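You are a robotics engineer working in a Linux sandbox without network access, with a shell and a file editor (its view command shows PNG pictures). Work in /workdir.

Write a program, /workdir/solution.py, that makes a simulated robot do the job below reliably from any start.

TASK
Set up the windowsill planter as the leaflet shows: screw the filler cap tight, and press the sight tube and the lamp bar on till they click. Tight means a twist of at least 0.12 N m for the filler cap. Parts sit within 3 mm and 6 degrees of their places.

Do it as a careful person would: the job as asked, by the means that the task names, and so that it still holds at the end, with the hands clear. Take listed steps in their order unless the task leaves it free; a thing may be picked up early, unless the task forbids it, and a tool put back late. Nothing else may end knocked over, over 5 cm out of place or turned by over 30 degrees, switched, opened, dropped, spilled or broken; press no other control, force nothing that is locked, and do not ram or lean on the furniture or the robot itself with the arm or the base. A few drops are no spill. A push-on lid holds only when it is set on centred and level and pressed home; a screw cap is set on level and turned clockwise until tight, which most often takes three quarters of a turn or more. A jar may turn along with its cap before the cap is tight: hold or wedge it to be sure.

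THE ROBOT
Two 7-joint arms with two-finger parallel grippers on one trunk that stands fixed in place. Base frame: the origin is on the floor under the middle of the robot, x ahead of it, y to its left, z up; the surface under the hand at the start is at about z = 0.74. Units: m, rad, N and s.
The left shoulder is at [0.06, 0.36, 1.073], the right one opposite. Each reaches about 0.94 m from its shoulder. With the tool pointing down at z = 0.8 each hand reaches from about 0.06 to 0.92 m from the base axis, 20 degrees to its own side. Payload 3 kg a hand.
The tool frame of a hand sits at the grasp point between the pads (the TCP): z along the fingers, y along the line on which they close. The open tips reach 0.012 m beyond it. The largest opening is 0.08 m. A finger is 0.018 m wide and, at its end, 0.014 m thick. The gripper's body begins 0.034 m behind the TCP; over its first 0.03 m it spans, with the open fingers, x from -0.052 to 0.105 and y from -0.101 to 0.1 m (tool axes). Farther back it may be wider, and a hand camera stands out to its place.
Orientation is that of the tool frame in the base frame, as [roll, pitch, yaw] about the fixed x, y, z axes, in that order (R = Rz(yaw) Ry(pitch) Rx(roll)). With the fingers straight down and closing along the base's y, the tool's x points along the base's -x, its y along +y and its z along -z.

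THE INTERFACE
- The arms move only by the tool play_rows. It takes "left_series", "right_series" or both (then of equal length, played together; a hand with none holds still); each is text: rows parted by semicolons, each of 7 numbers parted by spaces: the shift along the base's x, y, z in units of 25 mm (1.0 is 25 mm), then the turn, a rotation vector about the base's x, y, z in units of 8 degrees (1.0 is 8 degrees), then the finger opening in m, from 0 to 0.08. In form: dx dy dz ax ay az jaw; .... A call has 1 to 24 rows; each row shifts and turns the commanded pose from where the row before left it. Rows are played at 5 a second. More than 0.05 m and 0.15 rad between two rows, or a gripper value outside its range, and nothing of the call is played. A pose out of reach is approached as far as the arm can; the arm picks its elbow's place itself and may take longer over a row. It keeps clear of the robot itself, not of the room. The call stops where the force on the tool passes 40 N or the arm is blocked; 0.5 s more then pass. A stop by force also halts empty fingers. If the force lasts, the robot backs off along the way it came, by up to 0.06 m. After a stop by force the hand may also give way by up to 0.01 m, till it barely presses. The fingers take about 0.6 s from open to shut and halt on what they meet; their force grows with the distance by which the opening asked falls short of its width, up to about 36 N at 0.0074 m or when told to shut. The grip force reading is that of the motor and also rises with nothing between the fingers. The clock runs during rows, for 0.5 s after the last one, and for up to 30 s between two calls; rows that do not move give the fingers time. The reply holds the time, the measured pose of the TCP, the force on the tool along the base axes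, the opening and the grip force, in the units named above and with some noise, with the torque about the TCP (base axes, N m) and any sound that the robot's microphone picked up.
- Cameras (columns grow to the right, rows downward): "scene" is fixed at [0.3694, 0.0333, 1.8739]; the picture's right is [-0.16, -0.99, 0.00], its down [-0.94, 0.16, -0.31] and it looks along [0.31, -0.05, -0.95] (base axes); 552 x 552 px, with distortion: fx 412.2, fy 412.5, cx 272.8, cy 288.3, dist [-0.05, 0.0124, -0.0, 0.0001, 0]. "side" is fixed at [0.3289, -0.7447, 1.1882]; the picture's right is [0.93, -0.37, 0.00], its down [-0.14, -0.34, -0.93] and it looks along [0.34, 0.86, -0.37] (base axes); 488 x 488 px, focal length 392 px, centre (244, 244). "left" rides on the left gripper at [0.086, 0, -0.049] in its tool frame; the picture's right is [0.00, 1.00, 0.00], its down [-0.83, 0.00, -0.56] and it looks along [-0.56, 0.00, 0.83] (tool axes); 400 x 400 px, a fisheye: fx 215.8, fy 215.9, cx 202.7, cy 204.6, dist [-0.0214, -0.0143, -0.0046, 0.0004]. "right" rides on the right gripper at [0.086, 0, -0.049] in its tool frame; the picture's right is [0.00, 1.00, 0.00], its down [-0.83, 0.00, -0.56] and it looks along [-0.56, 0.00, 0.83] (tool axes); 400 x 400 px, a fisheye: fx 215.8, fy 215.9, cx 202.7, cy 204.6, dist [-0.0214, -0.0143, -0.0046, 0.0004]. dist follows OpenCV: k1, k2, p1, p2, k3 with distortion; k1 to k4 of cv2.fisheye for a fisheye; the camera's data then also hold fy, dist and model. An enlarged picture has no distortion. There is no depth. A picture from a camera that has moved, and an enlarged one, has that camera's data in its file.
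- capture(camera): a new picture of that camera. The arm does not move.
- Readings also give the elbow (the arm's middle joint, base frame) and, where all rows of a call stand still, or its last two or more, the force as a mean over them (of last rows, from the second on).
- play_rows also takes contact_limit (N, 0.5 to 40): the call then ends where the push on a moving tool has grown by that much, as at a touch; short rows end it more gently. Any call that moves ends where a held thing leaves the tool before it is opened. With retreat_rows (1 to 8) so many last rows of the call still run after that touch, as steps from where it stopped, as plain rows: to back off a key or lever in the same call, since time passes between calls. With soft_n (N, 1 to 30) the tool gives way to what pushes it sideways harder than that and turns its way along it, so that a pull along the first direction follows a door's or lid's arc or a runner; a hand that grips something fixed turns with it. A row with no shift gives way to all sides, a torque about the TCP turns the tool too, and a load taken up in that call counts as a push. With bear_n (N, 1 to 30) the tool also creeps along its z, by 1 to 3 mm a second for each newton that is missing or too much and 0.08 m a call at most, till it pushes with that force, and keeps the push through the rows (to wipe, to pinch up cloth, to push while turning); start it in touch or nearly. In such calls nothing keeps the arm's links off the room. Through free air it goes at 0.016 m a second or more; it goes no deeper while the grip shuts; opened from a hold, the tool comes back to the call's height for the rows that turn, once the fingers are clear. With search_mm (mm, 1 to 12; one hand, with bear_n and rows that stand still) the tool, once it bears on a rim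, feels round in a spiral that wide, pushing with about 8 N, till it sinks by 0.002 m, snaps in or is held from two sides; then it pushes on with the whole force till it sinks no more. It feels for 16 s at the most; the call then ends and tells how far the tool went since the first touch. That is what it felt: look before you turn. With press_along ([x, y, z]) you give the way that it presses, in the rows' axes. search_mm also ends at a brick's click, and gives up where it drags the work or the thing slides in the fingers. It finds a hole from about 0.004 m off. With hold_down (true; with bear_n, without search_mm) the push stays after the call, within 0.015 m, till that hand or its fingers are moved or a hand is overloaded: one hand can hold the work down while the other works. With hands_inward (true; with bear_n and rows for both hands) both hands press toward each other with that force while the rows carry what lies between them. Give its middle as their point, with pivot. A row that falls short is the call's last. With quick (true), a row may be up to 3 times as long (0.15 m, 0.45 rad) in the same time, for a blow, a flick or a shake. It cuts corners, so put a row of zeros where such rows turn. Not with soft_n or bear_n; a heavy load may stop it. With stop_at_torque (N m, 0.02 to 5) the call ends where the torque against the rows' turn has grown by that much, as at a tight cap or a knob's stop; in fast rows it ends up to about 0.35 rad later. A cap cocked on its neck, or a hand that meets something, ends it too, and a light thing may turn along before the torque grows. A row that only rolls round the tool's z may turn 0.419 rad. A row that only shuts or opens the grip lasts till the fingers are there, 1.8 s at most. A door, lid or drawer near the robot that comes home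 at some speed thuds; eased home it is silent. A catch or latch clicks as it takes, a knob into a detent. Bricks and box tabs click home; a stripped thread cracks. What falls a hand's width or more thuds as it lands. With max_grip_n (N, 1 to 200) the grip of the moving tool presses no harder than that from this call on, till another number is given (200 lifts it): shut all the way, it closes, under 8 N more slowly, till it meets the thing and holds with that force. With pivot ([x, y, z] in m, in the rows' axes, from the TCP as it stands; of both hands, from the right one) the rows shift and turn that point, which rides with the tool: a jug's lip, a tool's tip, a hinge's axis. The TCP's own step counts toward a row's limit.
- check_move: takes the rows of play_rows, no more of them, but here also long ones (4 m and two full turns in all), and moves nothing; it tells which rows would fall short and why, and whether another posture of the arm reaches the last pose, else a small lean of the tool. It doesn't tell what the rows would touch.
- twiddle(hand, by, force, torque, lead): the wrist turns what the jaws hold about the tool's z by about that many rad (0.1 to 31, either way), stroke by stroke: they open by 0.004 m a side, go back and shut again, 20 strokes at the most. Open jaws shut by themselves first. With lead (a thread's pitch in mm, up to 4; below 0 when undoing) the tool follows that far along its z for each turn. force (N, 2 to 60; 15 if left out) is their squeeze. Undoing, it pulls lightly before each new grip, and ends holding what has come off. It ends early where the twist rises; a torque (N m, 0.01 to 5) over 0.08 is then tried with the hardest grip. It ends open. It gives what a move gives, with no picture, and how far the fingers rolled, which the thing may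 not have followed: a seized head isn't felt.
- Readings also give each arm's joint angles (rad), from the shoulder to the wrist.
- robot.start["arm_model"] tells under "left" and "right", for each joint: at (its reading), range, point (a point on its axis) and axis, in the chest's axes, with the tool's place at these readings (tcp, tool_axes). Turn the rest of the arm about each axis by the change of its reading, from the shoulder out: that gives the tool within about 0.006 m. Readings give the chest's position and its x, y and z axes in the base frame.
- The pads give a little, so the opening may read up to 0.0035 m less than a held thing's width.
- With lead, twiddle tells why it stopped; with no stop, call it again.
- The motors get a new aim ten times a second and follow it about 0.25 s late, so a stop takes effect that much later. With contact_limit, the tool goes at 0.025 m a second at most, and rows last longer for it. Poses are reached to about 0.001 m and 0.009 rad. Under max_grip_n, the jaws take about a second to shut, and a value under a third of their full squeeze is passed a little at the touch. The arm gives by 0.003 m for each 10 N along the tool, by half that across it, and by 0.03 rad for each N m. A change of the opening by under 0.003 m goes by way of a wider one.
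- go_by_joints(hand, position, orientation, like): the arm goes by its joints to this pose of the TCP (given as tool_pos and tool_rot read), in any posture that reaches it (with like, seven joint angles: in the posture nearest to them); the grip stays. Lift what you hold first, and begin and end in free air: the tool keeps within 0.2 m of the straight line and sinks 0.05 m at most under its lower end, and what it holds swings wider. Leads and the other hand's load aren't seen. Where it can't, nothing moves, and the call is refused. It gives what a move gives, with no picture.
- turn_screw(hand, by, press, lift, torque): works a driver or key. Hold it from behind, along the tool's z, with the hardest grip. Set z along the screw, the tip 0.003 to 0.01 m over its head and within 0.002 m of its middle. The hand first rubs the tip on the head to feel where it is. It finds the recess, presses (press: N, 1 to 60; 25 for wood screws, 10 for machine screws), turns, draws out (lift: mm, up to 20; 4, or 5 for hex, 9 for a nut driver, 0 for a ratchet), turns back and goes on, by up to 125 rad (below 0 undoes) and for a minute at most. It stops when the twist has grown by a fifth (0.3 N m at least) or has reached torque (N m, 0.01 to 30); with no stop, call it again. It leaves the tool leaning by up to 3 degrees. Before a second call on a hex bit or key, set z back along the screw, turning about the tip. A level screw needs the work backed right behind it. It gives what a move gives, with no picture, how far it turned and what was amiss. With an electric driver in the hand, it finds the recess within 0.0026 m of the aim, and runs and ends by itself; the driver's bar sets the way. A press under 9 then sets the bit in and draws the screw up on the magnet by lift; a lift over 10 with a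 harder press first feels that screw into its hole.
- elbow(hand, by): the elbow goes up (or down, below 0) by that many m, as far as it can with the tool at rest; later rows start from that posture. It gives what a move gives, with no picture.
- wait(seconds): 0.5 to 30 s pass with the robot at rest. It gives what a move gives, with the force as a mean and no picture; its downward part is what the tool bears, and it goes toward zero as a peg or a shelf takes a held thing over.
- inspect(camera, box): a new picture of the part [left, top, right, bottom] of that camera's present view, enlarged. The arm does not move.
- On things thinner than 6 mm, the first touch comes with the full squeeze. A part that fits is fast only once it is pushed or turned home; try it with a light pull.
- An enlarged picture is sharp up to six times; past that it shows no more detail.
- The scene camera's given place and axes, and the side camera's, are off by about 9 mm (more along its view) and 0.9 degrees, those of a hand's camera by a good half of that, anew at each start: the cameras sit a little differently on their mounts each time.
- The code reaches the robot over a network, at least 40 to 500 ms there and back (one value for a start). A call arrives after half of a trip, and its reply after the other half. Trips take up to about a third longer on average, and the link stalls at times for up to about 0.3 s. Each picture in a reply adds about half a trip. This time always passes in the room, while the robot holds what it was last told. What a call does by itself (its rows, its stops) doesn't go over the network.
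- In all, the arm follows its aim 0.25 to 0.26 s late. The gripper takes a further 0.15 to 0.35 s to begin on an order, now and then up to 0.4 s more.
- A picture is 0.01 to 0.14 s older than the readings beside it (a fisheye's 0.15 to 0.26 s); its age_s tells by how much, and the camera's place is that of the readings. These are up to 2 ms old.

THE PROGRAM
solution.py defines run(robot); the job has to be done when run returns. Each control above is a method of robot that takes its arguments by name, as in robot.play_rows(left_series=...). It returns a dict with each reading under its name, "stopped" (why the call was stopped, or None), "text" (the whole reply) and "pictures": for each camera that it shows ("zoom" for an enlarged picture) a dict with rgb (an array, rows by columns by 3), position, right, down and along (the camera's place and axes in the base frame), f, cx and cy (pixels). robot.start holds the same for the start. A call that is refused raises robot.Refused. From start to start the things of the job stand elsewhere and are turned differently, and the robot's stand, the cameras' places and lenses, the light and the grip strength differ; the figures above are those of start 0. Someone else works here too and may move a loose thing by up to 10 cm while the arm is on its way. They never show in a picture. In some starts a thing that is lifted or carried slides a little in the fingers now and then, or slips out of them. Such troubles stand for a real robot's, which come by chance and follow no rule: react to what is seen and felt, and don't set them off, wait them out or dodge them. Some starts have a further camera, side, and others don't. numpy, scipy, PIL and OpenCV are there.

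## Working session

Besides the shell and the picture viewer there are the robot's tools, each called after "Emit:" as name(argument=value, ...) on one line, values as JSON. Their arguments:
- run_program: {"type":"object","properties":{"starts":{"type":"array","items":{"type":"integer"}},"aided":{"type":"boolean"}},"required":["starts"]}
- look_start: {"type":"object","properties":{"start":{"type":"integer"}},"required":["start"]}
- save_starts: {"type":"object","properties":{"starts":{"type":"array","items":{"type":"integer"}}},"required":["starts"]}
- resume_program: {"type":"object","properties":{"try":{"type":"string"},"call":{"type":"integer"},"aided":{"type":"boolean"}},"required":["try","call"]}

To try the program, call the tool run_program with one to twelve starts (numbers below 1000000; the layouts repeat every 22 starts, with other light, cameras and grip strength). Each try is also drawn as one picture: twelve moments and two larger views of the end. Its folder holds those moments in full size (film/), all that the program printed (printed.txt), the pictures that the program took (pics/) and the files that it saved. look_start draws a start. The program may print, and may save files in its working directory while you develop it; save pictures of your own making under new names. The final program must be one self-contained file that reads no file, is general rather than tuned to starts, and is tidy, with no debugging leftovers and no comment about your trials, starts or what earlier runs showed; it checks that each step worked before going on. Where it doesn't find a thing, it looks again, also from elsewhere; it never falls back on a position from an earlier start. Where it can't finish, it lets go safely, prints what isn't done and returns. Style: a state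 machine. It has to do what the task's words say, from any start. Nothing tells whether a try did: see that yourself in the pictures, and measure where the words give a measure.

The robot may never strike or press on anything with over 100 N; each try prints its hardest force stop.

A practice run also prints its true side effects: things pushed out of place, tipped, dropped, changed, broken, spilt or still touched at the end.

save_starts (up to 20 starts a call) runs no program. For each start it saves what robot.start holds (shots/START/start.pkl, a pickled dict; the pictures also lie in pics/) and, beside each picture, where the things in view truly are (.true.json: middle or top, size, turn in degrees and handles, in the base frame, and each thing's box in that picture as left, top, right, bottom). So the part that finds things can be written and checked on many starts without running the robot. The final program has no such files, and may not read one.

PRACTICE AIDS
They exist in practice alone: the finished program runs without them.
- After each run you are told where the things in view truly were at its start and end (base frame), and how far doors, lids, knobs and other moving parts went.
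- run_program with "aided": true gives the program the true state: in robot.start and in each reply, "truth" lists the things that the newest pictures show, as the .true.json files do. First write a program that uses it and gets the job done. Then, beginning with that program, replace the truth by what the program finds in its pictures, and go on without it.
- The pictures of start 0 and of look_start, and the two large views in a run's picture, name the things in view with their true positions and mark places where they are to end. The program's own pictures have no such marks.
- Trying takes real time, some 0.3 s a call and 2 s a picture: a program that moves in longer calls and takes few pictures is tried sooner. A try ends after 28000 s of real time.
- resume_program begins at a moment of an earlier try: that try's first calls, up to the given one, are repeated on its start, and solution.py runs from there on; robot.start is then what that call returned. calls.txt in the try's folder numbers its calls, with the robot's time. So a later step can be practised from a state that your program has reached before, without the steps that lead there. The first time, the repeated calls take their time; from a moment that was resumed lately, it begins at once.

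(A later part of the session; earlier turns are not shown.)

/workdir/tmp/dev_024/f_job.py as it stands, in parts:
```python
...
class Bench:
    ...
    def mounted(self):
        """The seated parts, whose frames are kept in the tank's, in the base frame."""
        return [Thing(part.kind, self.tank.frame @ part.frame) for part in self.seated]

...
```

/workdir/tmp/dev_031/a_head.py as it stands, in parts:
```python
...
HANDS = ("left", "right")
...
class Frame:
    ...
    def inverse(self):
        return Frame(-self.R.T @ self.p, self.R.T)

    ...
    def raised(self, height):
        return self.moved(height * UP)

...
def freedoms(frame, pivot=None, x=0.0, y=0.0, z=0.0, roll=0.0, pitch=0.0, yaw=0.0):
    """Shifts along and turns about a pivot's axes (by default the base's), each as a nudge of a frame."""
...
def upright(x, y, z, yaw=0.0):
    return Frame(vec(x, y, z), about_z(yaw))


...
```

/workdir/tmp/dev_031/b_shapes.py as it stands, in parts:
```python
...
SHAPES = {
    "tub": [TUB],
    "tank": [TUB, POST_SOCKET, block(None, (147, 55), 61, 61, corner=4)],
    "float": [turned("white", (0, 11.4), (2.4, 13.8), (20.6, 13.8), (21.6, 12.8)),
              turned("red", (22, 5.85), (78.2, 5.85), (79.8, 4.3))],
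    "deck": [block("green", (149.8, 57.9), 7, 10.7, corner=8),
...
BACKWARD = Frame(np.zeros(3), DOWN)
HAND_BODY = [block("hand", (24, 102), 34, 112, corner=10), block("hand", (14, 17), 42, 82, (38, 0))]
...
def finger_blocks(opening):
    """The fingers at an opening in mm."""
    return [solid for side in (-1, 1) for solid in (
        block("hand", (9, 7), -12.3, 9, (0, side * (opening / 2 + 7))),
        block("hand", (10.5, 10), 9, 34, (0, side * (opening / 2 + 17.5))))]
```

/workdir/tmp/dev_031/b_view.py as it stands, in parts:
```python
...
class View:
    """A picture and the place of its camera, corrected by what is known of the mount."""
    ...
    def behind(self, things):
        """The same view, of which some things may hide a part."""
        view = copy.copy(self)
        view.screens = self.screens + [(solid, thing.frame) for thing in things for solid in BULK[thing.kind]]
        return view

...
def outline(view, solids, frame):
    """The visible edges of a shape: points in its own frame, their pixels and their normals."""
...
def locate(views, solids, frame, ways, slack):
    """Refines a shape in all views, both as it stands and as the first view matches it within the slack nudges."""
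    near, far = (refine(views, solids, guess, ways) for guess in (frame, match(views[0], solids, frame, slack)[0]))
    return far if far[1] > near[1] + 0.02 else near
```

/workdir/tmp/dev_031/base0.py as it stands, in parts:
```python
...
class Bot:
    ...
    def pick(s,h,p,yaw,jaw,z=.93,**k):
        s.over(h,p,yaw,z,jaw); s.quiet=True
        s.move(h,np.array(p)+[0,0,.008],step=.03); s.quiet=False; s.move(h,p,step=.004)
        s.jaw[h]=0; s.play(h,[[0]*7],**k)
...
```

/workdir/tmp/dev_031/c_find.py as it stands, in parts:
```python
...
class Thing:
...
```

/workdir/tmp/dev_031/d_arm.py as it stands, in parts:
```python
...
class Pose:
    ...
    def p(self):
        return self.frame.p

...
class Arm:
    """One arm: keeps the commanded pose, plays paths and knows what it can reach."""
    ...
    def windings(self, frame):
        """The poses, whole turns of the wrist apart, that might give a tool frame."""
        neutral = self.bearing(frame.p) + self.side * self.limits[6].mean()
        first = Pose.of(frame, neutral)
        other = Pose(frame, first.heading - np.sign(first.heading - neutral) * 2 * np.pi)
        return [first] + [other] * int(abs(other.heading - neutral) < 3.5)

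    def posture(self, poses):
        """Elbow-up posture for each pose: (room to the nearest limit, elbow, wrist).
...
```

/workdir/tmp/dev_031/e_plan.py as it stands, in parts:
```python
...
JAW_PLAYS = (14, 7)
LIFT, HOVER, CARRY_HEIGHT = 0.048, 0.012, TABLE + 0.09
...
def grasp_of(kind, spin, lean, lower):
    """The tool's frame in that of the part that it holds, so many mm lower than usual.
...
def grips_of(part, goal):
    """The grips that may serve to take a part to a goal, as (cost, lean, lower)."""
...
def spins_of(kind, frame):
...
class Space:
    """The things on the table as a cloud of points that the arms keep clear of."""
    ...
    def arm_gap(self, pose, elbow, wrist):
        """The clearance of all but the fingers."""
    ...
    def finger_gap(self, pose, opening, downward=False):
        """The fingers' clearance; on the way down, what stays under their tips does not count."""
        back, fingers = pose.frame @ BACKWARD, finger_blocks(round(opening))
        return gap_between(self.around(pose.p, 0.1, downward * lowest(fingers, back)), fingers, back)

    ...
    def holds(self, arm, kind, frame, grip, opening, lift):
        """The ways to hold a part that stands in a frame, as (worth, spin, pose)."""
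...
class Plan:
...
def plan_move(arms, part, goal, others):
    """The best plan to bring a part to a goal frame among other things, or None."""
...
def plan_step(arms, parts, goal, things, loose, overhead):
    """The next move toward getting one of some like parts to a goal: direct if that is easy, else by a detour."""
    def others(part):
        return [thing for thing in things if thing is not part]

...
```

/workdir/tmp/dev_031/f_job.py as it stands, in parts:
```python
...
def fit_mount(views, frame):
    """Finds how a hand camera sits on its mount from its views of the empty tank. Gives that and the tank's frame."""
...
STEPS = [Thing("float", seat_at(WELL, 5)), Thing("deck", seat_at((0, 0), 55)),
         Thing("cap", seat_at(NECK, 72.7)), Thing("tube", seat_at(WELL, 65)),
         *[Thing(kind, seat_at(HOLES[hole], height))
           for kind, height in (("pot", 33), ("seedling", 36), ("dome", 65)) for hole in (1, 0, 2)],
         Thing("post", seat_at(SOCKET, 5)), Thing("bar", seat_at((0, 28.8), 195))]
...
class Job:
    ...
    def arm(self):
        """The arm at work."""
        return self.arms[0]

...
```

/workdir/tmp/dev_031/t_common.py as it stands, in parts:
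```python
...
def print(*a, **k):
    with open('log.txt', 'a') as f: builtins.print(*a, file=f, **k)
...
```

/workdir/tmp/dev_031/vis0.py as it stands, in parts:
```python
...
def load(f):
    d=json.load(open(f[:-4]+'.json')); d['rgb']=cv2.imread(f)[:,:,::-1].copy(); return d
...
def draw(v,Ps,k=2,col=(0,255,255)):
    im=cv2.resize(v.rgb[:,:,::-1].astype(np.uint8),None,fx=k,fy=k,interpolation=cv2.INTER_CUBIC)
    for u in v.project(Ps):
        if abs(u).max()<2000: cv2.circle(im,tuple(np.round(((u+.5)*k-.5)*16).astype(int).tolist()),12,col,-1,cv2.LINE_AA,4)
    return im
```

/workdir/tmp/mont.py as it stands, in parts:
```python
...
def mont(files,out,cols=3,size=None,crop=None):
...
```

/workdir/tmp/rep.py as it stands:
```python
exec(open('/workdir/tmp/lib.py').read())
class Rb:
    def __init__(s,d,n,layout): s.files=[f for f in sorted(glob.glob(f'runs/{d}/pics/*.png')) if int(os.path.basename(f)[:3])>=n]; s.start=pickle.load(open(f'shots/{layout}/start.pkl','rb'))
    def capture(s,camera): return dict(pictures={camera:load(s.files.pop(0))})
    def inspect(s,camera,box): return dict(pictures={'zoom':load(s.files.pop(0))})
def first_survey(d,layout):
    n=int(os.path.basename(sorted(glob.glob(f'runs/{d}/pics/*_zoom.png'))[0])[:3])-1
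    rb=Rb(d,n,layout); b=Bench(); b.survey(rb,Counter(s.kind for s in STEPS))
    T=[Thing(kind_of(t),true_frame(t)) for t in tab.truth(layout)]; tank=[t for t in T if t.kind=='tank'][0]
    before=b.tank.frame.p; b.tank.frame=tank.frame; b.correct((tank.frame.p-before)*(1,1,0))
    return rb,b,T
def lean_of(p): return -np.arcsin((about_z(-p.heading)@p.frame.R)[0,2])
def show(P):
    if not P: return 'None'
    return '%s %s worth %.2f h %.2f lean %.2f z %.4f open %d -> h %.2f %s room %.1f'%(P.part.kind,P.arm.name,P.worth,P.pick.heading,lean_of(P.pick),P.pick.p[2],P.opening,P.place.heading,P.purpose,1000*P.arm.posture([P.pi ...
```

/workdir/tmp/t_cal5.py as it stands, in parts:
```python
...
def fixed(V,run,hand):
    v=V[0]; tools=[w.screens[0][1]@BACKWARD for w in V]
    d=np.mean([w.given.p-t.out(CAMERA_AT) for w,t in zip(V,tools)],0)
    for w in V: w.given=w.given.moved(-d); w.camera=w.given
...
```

```bash
cd /workdir; export OMP_NUM_THREADS=1; cat >> tmp/rep.py <<'E'
def hand_view(f,arm,mount=np.zeros(6),width=80):
    v=View(load(f),mount); tool=v.given@arm.eye.inverse(); v.screens=[(s,tool@BACKWARD) for s in finger_blocks(width)+finger_blocks(max(width-30,0))+HAND_BODY]; v.file=f; return v
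def mounts_of(d,arms,tank):
    out={}
    for a in arms:
        fs=[f for f in sorted(glob.glob(f'runs/{d}/pics/*_{a.name}.png')) if int(os.path.basename(f)[:3])>3][:7]
        a.mount,f=fit_mount([hand_view(f,a) for f in fs],tank); out[a.name]=fs[-1]
    return out
E
cat > tmp/r2.py <<'E'
exec(open('/workdir/tmp/rep.py').read())
ims=[]
for s in map(int,sys.argv[1:]):
    d=f'031_start{s}'; rb,b,T=first_survey(d,s%22); arms=[Arm(rb,h) for h in HANDS]; last=mounts_of(d,arms,b.tank.frame)
    for a in arms:
        for f in sorted(glob.glob(f'runs/{d}/pics/*_{a.name}.png')):
            if f<=last[a.name]: continue
            v=hand_view(f,a,a.mount,50).behind([b.tank])
            for t in b.fixed[:3]:
                n=len(outline(v,SHAPES[t.kind][:1],t.frame)[0])
                if n<80: continue
                fr,su=locate([v],SHAPES[t.kind][:1],t.frame,freedoms(t.frame,x=.01,y=.01,yaw=.03),freedoms(t.frame,x=.015,y=.015,yaw=.04))
                if su>.5: print(s,os.path.basename(f)[:5],t.kind[:4],n,'sup %.2f'%su,'%.1f %.1f %.1f'%(*1000*fr.p[:2],np.degrees(fr.yaw)),'moved',1000*(fr.p-t.frame.p)[:2])
                if '128_left' in f and s==121: ims.append(draw(v,[(SHAPES[t.kind][:1],fr),(SHAPES[t.kind][:1],t.frame)][:1]))
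if ims: mont(ims,'tmp/v1.png',2)
E
timeout 400 python3 tmp/r2.py 121 110 | sort -k1,1 -k3,3 -s
```

```text
110 058_l blue 100 sup 0.87 716.0 -176.8 -0.6 moved [-8.44 14.7 ]
110 084_l blue 150 sup 0.76 724.5 -186.3 2.5 moved [0.05 5.25]
110 099_l blue 141 sup 0.62 716.4 -181.7 -1.5 moved [-8.06  9.78]
110 121_l blue 203 sup 0.50 726.5 -190.6 -0.1 moved [2.03 0.86]
110 135_l blue 144 sup 0.66 720.2 -188.9 -0.2 moved [-4.22  2.59]
110 304_l blue 92 sup 0.78 725.6 -187.8 2.9 moved [1.19 3.73]
110 347_l blue 105 sup 0.74 728.7 -188.9 1.6 moved [4.25 2.58]
110 359_l blue 186 sup 0.69 717.6 -192.7 -0.1 moved [-6.84 -1.23]
110 370_l blue 118 sup 0.81 724.6 -187.9 2.6 moved [0.17 3.64]
110 381_l blue 141 sup 0.93 720.3 -192.0 0.1 moved [-4.15 -0.5 ]
110 391_l blue 93 sup 0.89 719.8 -196.1 -0.4 moved [-4.68 -4.56]
110 401_l blue 198 sup 0.92 722.0 -184.9 -0.1 moved [-2.4   6.65]
110 412_l blue 173 sup 0.57 720.3 -178.0 -0.0 moved [-4.13 13.46]
110 423_l blue 209 sup 0.78 719.6 -185.9 -0.1 moved [-4.84  5.58]
110 445_l blue 191 sup 0.67 720.1 -186.4 -0.1 moved [-4.33  5.1 ]
110 455_l blue 125 sup 0.87 714.1 -176.1 -0.3 moved [-10.29  15.4 ]
110 054_r blue 323 sup 0.54 716.3 -182.5 -0.2 moved [-8.14  8.98]
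110 475_r blue 324 sup 0.51 716.7 -182.6 -0.2 moved [-7.75  8.9 ]
110 485_r blue 324 sup 0.53 721.3 -182.7 -0.2 moved [-3.15  8.82]
110 495_r blue 323 sup 0.55 721.5 -182.6 -0.2 moved [-2.96  8.9 ]
110 505_r blue 324 sup 0.53 721.1 -182.9 -0.2 moved [-3.28  8.63]
110 515_r blue 323 sup 0.53 721.5 -182.6 -0.2 moved [-2.96  8.86]
110 525_r blue 323 sup 0.54 721.4 -182.6 -0.3 moved [-3.08  8.89]
110 535_r blue 324 sup 0.54 721.4 -182.1 -0.2 moved [-3.08  9.41]
110 070_l leaf 177 sup 0.89 912.4 134.6 -89.0 moved [ 9.89 -0.77]
110 084_l leaf 125 sup 0.84 914.4 144.0 -90.1 moved [11.9   8.61]
110 086_l leaf 125 sup 0.76 897.8 130.4 -90.2 moved [-4.67 -4.93]
110 099_l leaf 112 sup 0.82 904.2 141.9 -90.2 moved [1.68 6.49]
110 102_l leaf 139 sup 0.84 898.9 141.5 -90.2 moved [-3.6   6.13]
110 109_l leaf 143 sup 0.85 898.6 141.7 -90.2 moved [-3.89  6.37]
110 111_l leaf 206 sup 0.51 903.3 136.0 -89.1 moved [0.84 0.65]
110 121_l leaf 106 sup 0.93 917.4 126.1 -90.7 moved [14.91 -9.31]
110 131_l leaf 145 sup 0.82 897.7 138.8 -90.6 moved [-4.73  3.46]
110 135_l leaf 134 sup 0.85 903.7 150.0 -90.6 moved [ 1.23 14.6 ]
110 268_l leaf 153 sup 0.82 897.9 139.0 -90.6 moved [-4.58  3.6 ]
110 270_l leaf 103 sup 0.96 916.2 129.1 -90.1 moved [13.71 -6.25]
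110 279_l leaf 153 sup 0.72 898.4 128.2 -90.2 moved [-4.11 -7.2 ]
110 304_l leaf 162 sup 0.83 919.8 147.4 -89.2 moved [17.31 12.06]
110 326_l leaf 161 sup 0.85 898.4 136.6 -90.2 moved [-4.03  1.26]
110 337_l leaf 190 sup 0.83 892.4 127.4 -90.1 moved [-10.12  -7.93]
110 347_l leaf 140 sup 0.81 899.8 135.5 -90.4 moved [-2.63  0.13]
110 359_l leaf 109 sup 0.77 907.2 129.5 -90.5 moved [ 4.68 -5.85]
110 370_l leaf 187 sup 0.69 899.6 141.3 -90.6 moved [-2.84  5.98]
110 381_l leaf 164 sup 0.80 900.4 138.9 -89.5 moved [-2.11  3.52]
110 391_l leaf 131 sup 0.97 913.7 140.1 -89.2 moved [11.18  4.73]
110 412_l leaf 140 sup 0.82 900.0 135.5 -90.5 moved [-2.44  0.11]
110 433_l leaf 174 sup 0.82 912.1 144.7 -89.9 moved [9.67 9.36]
110 445_l leaf 88 sup 0.89 904.6 135.5 -90.6 moved [2.09 0.13]
110 455_l leaf 282 sup 0.78 915.5 141.8 -89.0 moved [12.98  6.39]
110 054_r leaf 204 sup 0.62 898.1 137.7 -90.2 moved [-4.35  2.35]
110 475_r leaf 199 sup 0.63 905.5 143.8 -87.9 moved [2.98 8.44]
110 485_r leaf 199 sup 0.65 905.3 144.3 -87.8 moved [2.78 8.94]
110 495_r leaf 200 sup 0.66 906.1 144.4 -87.7 moved [3.64 9.  ]
110 505_r leaf 202 sup 0.65 905.5 144.1 -87.7 moved [2.99 8.72]
110 515_r leaf 200 sup 0.63 905.4 143.9 -87.8 moved [2.97 8.56]
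110 525_r leaf 202 sup 0.61 898.4 137.8 -90.2 moved [-4.03  2.47]
110 535_r leaf 198 sup 0.62 905.3 144.6 -87.9 moved [2.81 9.28]
110 058_l yell 124 sup 0.85 730.1 499.4 -0.6 moved [ 5.64 -4.96]
110 070_l yell 115 sup 1.00 729.4 497.8 0.4 moved [ 5.   -6.61]
110 084_l yell 143 sup 0.82 728.6 499.3 0.6 moved [ 4.14 -5.08]
110 086_l yell 262 sup 0.87 727.8 498.3 0.4 moved [ 3.38 -6.1 ]
110 088_l yell 107 sup 0.81 720.0 499.8 0.1 moved [-4.43 -4.64]
110 111_l yell 135 sup 0.82 723.8 502.9 0.3 moved [-0.64 -1.51]
110 131_l yell 156 sup 0.81 728.7 497.6 0.2 moved [ 4.31 -6.82]
110 268_l yell 152 sup 0.90 732.6 499.2 0.8 moved [ 8.16 -5.25]
110 270_l yell 245 sup 0.66 728.0 497.4 0.3 moved [ 3.59 -6.99]
110 279_l yell 160 sup 0.91 720.4 497.5 0.2 moved [-4.05 -6.88]
110 292_l yell 117 sup 0.84 726.7 501.0 0.3 moved [ 2.31 -3.38]
110 304_l yell 85 sup 0.98 720.0 500.3 0.7 moved [-4.47 -4.08]
110 326_l yell 114 sup 0.97 729.6 500.7 0.5 moved [ 5.14 -3.75]
110 337_l yell 207 sup 0.73 722.6 493.2 0.3 moved [ -1.84 -11.19]
110 370_l yell 89 sup 0.88 719.4 500.3 0.7 moved [-5.03 -4.07]
110 381_l yell 123 sup 0.60 730.3 500.6 -0.6 moved [ 5.86 -3.8 ]
110 391_l yell 128 sup 0.98 725.8 501.8 0.4 moved [ 1.38 -2.6 ]
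110 433_l yell 106 sup 0.98 725.4 499.3 0.5 moved [ 0.95 -5.08]
110 455_l yell 114 sup 1.00 719.5 498.7 0.4 moved [-4.96 -5.68]
121 088_l blue 136 sup 0.82 719.7 -225.7 0.5 moved [3.68 2.96]
121 103_l blue 132 sup 0.58 715.1 -226.9 -0.1 moved [-0.92  1.69]
121 115_l blue 131 sup 0.56 719.4 -229.4 1.2 moved [ 3.4  -0.81]
121 055_r blue 301 sup 0.55 714.4 -232.1 -0.0 moved [-1.61 -3.52]
121 145_r blue 304 sup 0.52 714.4 -232.1 -0.0 moved [-1.65 -3.48]
121 156_r blue 300 sup 0.59 719.3 -233.4 -0.6 moved [ 3.25 -4.77]
121 167_r blue 298 sup 0.55 714.5 -232.1 -0.1 moved [-1.47 -3.5 ]
121 178_r blue 296 sup 0.55 714.2 -232.2 -0.1 moved [-1.86 -3.56]
121 189_r blue 298 sup 0.54 714.4 -232.4 -0.1 moved [-1.58 -3.73]
121 200_r blue 297 sup 0.53 714.4 -232.0 -0.1 moved [-1.62 -3.39]
121 211_r blue 302 sup 0.54 714.3 -232.1 -0.1 moved [-1.72 -3.5 ]
121 061_l leaf 112 sup 0.79 897.7 76.0 -89.9 moved [-1.47 -8.23]
121 073_l leaf 153 sup 0.81 911.3 85.6 -89.7 moved [12.15  1.34]
121 088_l leaf 98 sup 0.86 898.6 88.7 -90.1 moved [-0.58  4.42]
121 103_l leaf 104 sup 0.73 902.3 77.7 -89.8 moved [ 3.07 -6.53]
121 106_l leaf 96 sup 0.91 899.5 84.3 -90.2 moved [0.32 0.03]
121 115_l leaf 102 sup 0.76 902.2 78.2 -90.0 moved [ 2.99 -6.01]
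121 117_l leaf 101 sup 0.90 899.7 84.2 -90.1 moved [ 0.55 -0.  ]
121 125_l leaf 130 sup 0.83 898.8 84.3 -90.1 moved [-0.38  0.07]
121 128_l leaf 133 sup 0.87 892.1 81.9 -90.0 moved [-7.09 -2.3 ]
121 055_r leaf 195 sup 0.64 895.1 88.1 -90.0 moved [-4.11  3.82]
121 145_r leaf 191 sup 0.72 902.4 94.3 -87.6 moved [ 3.16 10.01]
121 156_r leaf 193 sup 0.72 902.8 94.4 -87.7 moved [ 3.6  10.14]
121 167_r leaf 193 sup 0.64 895.2 88.4 -90.1 moved [-4.   4.2]
121 178_r leaf 192 sup 0.67 895.3 88.3 -90.0 moved [-3.95  4.05]
121 189_r leaf 192 sup 0.67 902.4 93.6 -87.7 moved [3.23 9.37]
121 200_r leaf 191 sup 0.65 895.1 88.3 -90.0 moved [-4.06  4.06]
121 211_r leaf 194 sup 0.70 902.4 94.1 -87.7 moved [3.19 9.84]
121 061_l yell 120 sup 0.88 716.2 402.2 -0.4 moved [2.55 0.85]
121 073_l yell 164 sup 0.99 716.9 405.2 0.0 moved [3.3  3.77]
121 088_l yell 157 sup 0.84 716.8 408.4 -0.0 moved [3.17 7.03]
121 090_l yell 249 sup 0.92 716.8 399.6 -0.0 moved [ 3.2  -1.75]
121 093_l yell 114 sup 0.81 712.4 402.3 -0.0 moved [-1.19  0.96]
121 128_l yell 168 sup 0.91 713.2 404.0 -0.1 moved [-0.47  2.65]
```

View /workdir/tmp/v1.png

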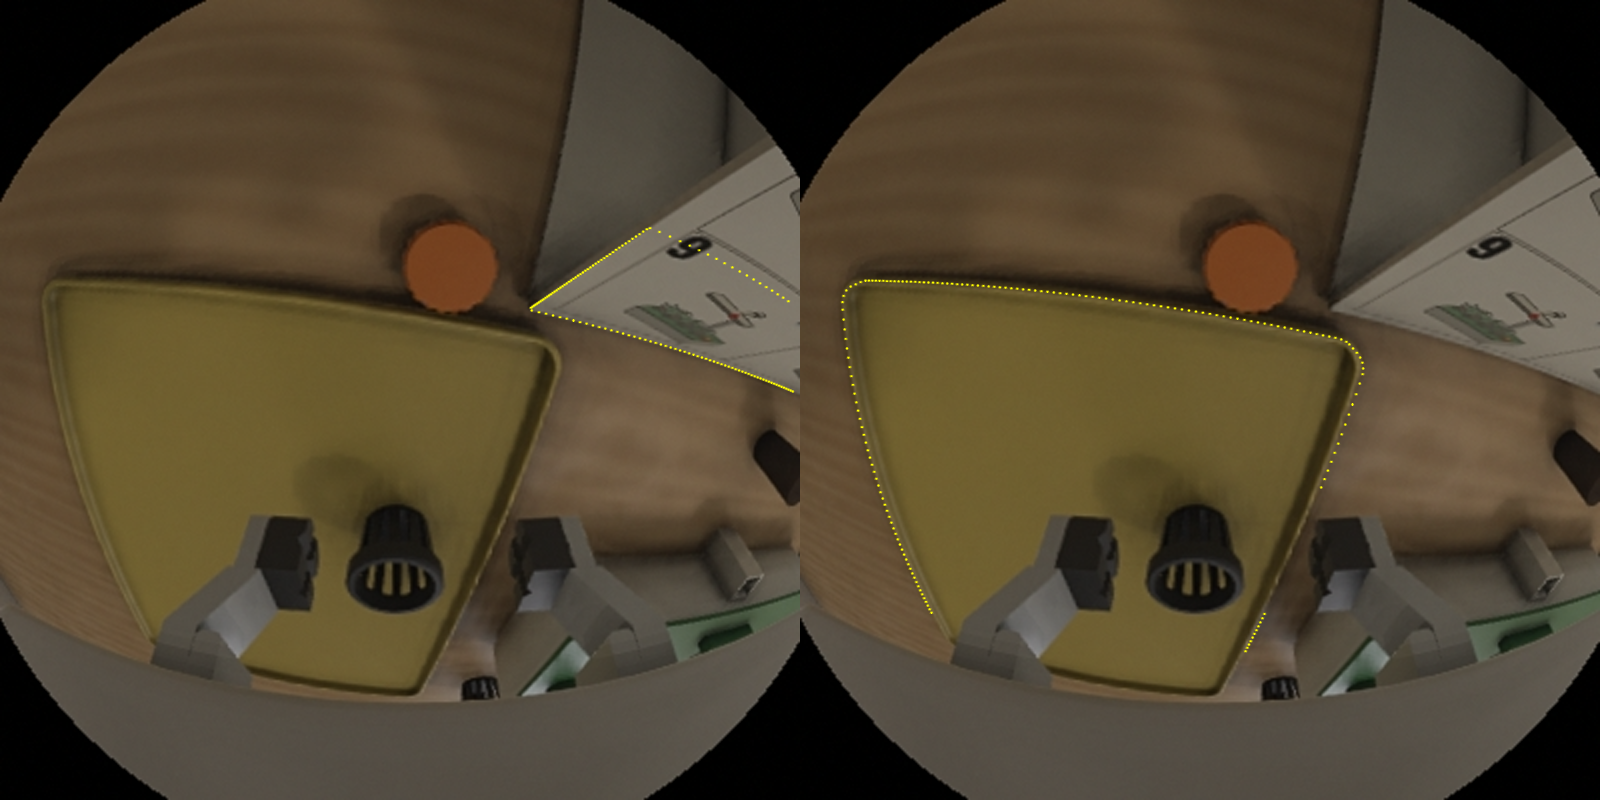

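```bash
cd /workdir; export OMP_NUM_THREADS=1; cat > tmp/r3.py <<'E'
exec(open('/workdir/tmp/rep.py').read())
s=121; d=f'031_start{s}'; rb,b,T=first_survey(d,s%22); arms=[Arm(rb,h) for h in HANDS]
for st in STEPS[:2]:
    p=[t for t in b.loose if t.kind==st.kind][0]; b.loose.remove(p); b.mounted.append(Thing(st.kind,b.tank.frame@st.frame))
cap=[t for t in b.loose if t.kind=='cap'][0]; goal=b.tank.frame@STEPS[2].frame
print(show(plan_step(arms,[cap],goal,b.things,b.loose,b.overhead)))
cap.frame=upright(.905,.331,.74)
P=plan_move(arms[:1],cap,goal,b.others(cap)); print(show(P))
v=View(load(f'runs/{d}/pics/130_zoom.png')); print('cam',v.given.p, P.pick.raised(LIFT).frame.out(arms[0].eye.p))
for t in b.fixed: print(t.kind,'finger gap %.1f'%(1000*Space([t]).finger_gap(P.pick,P.opening,True)),'arm %.1f'%(1000*Space([t]).arm_gap(P.pick,*[x[0] for x in arms[0].posture([P.pick])[1:]])))
S=Space(b.others(cap))
for play in JAW_PLAYS:
  for c,lean,low in grips_of(cap,goal):
    H=S.holds(arms[0],'cap',cap.frame,(lean,low),35+play,LIFT); G=S.holds(arms[0],'cap',goal,(lean,low),35+play,.018)
    if H:
        w,sp,po=max(H,key=lambda h:h[0]); print(play,lean,low,'n',len(H),'worth %.2f h %.2f'%(w,po.heading),'room %.1f'%(1000*arms[0].posture([po])[0][0]),[round(1000*Space([t]).finger_gap(po,35+play,True),1) for t in b.fixed[:2]],'place',len(G) and round(max(g[0] for g in G),2))
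E
timeout 400 python3 tmp/r3.py; grep -l "plan cap left.*at 0.90" runs/*/log.txt | while read f; do echo $f; grep -A9 -m1 "plan cap left.*at 0.90" $f | cut -c1-170; done
```

```text
cap left worth 1.75 h -3.14 lean 0.50 z 0.7611 open 49 -> h -1.92 seat room 30.0
cap left worth 1.22 h -3.14 lean 0.50 z 0.7651 open 49 -> h -1.92 seat room 29.7
cam [0.96 0.32 0.89] [0.96 0.33 0.9 ]
leaflet finger gap 3.3 arm 17.4
yellow tray finger gap 18.5 arm 29.0
blue tray finger gap 1000.0 arm 29.0
wall finger gap 1000.0 arm 29.0
wall finger gap 1000.0 arm 29.0
14 0.33 -6 n 2 worth 0.48 h -3.14 room 10.2 [np.float64(4.4), np.float64(17.7)] place 1.56
14 0.5 -6 n 2 worth 0.77 h -3.14 room 29.7 [np.float64(3.3), np.float64(18.5)] place 1.56
14 0.7 -6 n 1 worth 0.22 h 2.62 room 10.4 [np.float64(19.3), np.float64(2.1)] place 1.55
7 0.33 0 n 1 worth 0.25 h -2.97 room 7.8 [np.float64(2.2), np.float64(10.4)] place 1.56
7 0.5 0 n 2 worth 0.62 h -2.97 room 26.2 [np.float64(2.2), np.float64(10.7)] place 1.56
7 0.7 0 n 2 worth 0.71 h -2.79 room 30.0 [np.float64(2.3), np.float64(3.6)] place 1.55
7 0.33 -6 n 3 worth 0.54 h -3.14 room 10.2 [np.float64(5.1), np.float64(17.7)] place 1.56
7 0.5 -6 n 4 worth 0.85 h -3.14 room 29.7 [np.float64(4.2), np.float64(18.5)] place 1.56
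7 0.7 -6 n 4 worth 0.91 h -2.79 room 30.0 [np.float64(4.8), np.float64(7.3)] place 1.55
runs/024_start55/log.txt
  plan cap left worth 1.64 at 0.909,0.333 h -3.14 lean 0.50 -> h -1.92 open 49 
   fit refresh      pot      #[102] sup 1.00 n[117] moved [-3.8  2.2  1.5] err [-1.6  0.6 -2.3] tilt 0.0/0
   fit refresh      cap      #[102] sup 0.87 n[111] moved [-4.7 -2.   0.7] err [-0.9  0.3 -3.3] tilt 0.0/0
  plan cap left worth 0.89 at 0.904,0.331 h -3.14 lean 0.50 -> h -1.92 open 42 
pick t=239 #102 cpu 28 cap
   fit pick         cap      #[104, 102] sup 0.91 n[266, 113] moved [ 0.6 -0.1  2. ] err [-0.3  0.3 -1.3] tilt 0.0/0
  width 35.0
align t=267 #117 cpu 28 cap
   fit measure_tank tank     #[120] sup 0.82 n[80] moved [ 1.6 -0.8 -1.2] err [ 0.9 -0.9 -0.7] tilt 0.0/0 yaw 0.2
   fit see_held     cap      #[122] sup 1.00 n[193] moved [0.4 0.2 0.4] err [-0.3 -0.4 -0.5] tilt 1.5/0
```

```bash
cd /workdir; export OMP_NUM_THREADS=1; cat > tmp/r4.py <<'E'
exec(open('/workdir/tmp/rep.py').read())
s=110; d=f'031_start{s}'; rb,b,T=first_survey(d,s%22); arms=[Arm(rb,h) for h in HANDS]
dome=max((t for t in b.loose if t.kind=='dome'),key=lambda t:t.frame.p[0])
b.loose=[dome]+[t for t in b.loose if t.kind=='bar']; b.mounted=[Thing(st.kind,b.tank.frame@st.frame) for st in STEPS[:12]]; goal=b.tank.frame@STEPS[12].frame
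for x in (.940,.944,.946,.948,.950,.952,.954):
    dome.frame=upright(x,-.181,.74); print(x,show(plan_move(arms[1:],dome,goal,b.others(dome))))
dome.frame=upright(.9445,-.181,.74); S=Space(b.others(dome)); a=arms[1]
for lean in (-1.2,-1.05,-.9,-.75,.7,.88,1.05,1.2):
    O=[(sp,po) for sp in spins_of('dome',dome.frame) for po in a.windings(dome.frame@grasp_of('dome',sp,lean,0))]; r,e,w=a.posture([o[1] for o in O]); i=r.argmax()
    print(lean,'room %.1f h %.2f'%(1000*r[i],O[i][1].heading),O[i][1].p,'gap %.1f own %.1f'%(1000*S.arm_gap(O[i][1],e[i],w[i]),1000*Space([dome]).arm_gap(O[i][1],e[i],w[i])), 'n',(r>0).sum())
E
timeout 400 python3 tmp/r4.py;  grep -l "plan dome right.*at 0.94" runs/*/log.txt | while read f; do echo $f; grep -A7 -m1 "plan dome right.*at 0.94" $f | cut -c1-170; done
```

```text
0.94 dome right worth 2.00 h 0.17 lean -0.75 z 0.8093 open 28 -> h 1.68 seat room 9.7
0.944 dome right worth 1.92 h 0.17 lean -0.75 z 0.8093 open 28 -> h 1.68 seat room 5.9
0.946 dome right worth 1.88 h 0.17 lean -0.75 z 0.8093 open 28 -> h 1.68 seat room 4.0
0.948 None
0.95 None
0.952 None
0.954 None
-1.2 room -4.2 h 0.17 [ 0.94 -0.18  0.81] gap -24.0 own -24.0 n 0
-1.05 room -3.8 h 0.87 [ 0.94 -0.19  0.81] gap -10.6 own -10.6 n 0
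-0.9 room 5.8 h 0.35 [ 0.94 -0.18  0.81] gap 4.1 own 4.1 n 6
-0.75 room 5.4 h 0.17 [ 0.94 -0.18  0.81] gap 19.8 own 19.8 n 5
0.7 room 2.4 h 3.32 [ 0.94 -0.18  0.81] gap 44.5 own 36.6 n 3
0.88 room 9.6 h 3.32 [ 0.94 -0.18  0.81] gap 46.9 own 35.5 n 4
1.05 room -3.8 h -2.27 [ 0.94 -0.19  0.81] gap 33.4 own 32.0 n 0
1.2 room -4.2 h 3.32 [ 0.94 -0.18  0.81] gap -17.3 own 25.8 n 0
runs/024_start44/log.txt
  plan dome right worth 1.94 at 0.943,-0.180 h 0.17 lean -0.75 -> h 1.68 open 28 
   fit refresh      dome     #[522] sup 0.94 n[113] moved [ 1.9  0.3 -1.2] err [-0.4  1.  -1.6] tilt 0.0/0
  plan dome right worth 1.89 at 0.945,-0.180 h 0.17 lean -0.75 -> h 1.68 open 28 
pick t=881 #522 cpu 74 dome
   fit pick         dome     #[524, 522] sup 0.88 n[246, 116] moved [-1.2 -0.7  1.2] err [-1.6  0.4 -0.5] tilt 0.0/0
  width 13.6
align t=901 #537 cpu 74 dome
   fit measure_tank tank     #[539] sup 1.00 n[32] moved [-0.7  3.3 -0.9] err [ 0.2  2.9 -0.4] tilt 0.0/0 yaw 0.3
runs/025_start66/log.txt
  plan dome right worth 1.92 at 0.944,-0.181 h 0.17 lean -0.75 -> h 1.69 open 28 
   fit c_refresh    dome     #[413] sup 0.84 n[119] moved [ 1.1  0.5 -0.2] err [ 1.6  0.1 -0.5] tilt 0.0/0
  plan dome right worth 1.89 at 0.946,-0.181 h 0.17 lean -0.75 -> h 1.69 open 28 
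pick t=769 #413 cpu 105 dome
   fit c_pick       dome     #[415, 413] sup 0.90 n[245, 121] moved [-1.1 -0.2  0.8] err [ 0.4 -0.1  0.3] tilt 0.0/0
  width 13.4
align t=780 #420 cpu 105 dome
   fit measure_tank tank     #[422] sup 0.97 n[32] moved [-0.2  1.2 -0.6] err [ 1.3  1.  -0.1] tilt 0.0/0 yaw -0.3
runs/026_start66/log.txt
  plan dome right worth 1.90 at 0.945,-0.181 h 0.17 lean -0.75 -> h 1.68 open 28 
pick t=420 #201 cpu 61 cap
   fit c_pick       dome     #[203] sup 0.85 n[245] moved [-1.1  0.6  0.9] err [0.2 0.2 0.2] tilt 0.0/0
   fit pick         dome     #[203, 201] sup 0.86 n[245, 121] moved [ 0.1 -0.2 -0.2] err [ 0.3  0.  -0. ] tilt 0.0/0
  width 13.8
DROPPED dome row 0 of 23 at [ 944.9 -182.5  841.9]
   fit refresh      bar      #[215] sup 0.98 n[199] moved [ 1.6 -2.2  0.9] err [-0.  -2.5 -0.6] tilt 0.0/0 yaw 0.0
   fit refresh      dome     #[215] sup 0.90 n[194] moved [-0.9 -0.1 -0.2] err [ 0.   0.3 -0.7] tilt 0.0/0
runs/028_start88/log.txt
  plan dome right worth 1.90 at 0.945,-0.181 h 0.17 lean -0.75 -> h 1.69 open 28 
   fit c_refresh    dome     #[433] sup 0.81 n[122] moved [ 2.2  0.5 -1.6] err [ 1.8  0.3 -1.6] tilt 0.0/0
PRINT Setback: there is less room round the dome than there seemed to be
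  plan dome right worth 1.90 at 0.947,-0.181 h 0.17 lean -0.75 -> h 1.69 open 28 
choose t=775 #433 cpu 88 dome
  plan dome right worth 1.72 at 0.947,-0.181 h 3.32 lean 0.88 -> h 1.57 open 28 ASIDE 0.46,0.10
   fit c_refresh    dome     #[436] sup 0.65 n[207] moved [-2.4 -0.4  1.5] err [-0.5 -0.  -0.1] tilt 0.0/0
  plan dome right worth 1.88 at 0.944,-0.181 h 0.17 lean -0.75 -> h 2.44 open 28 ASIDE 0.46,0.10
```

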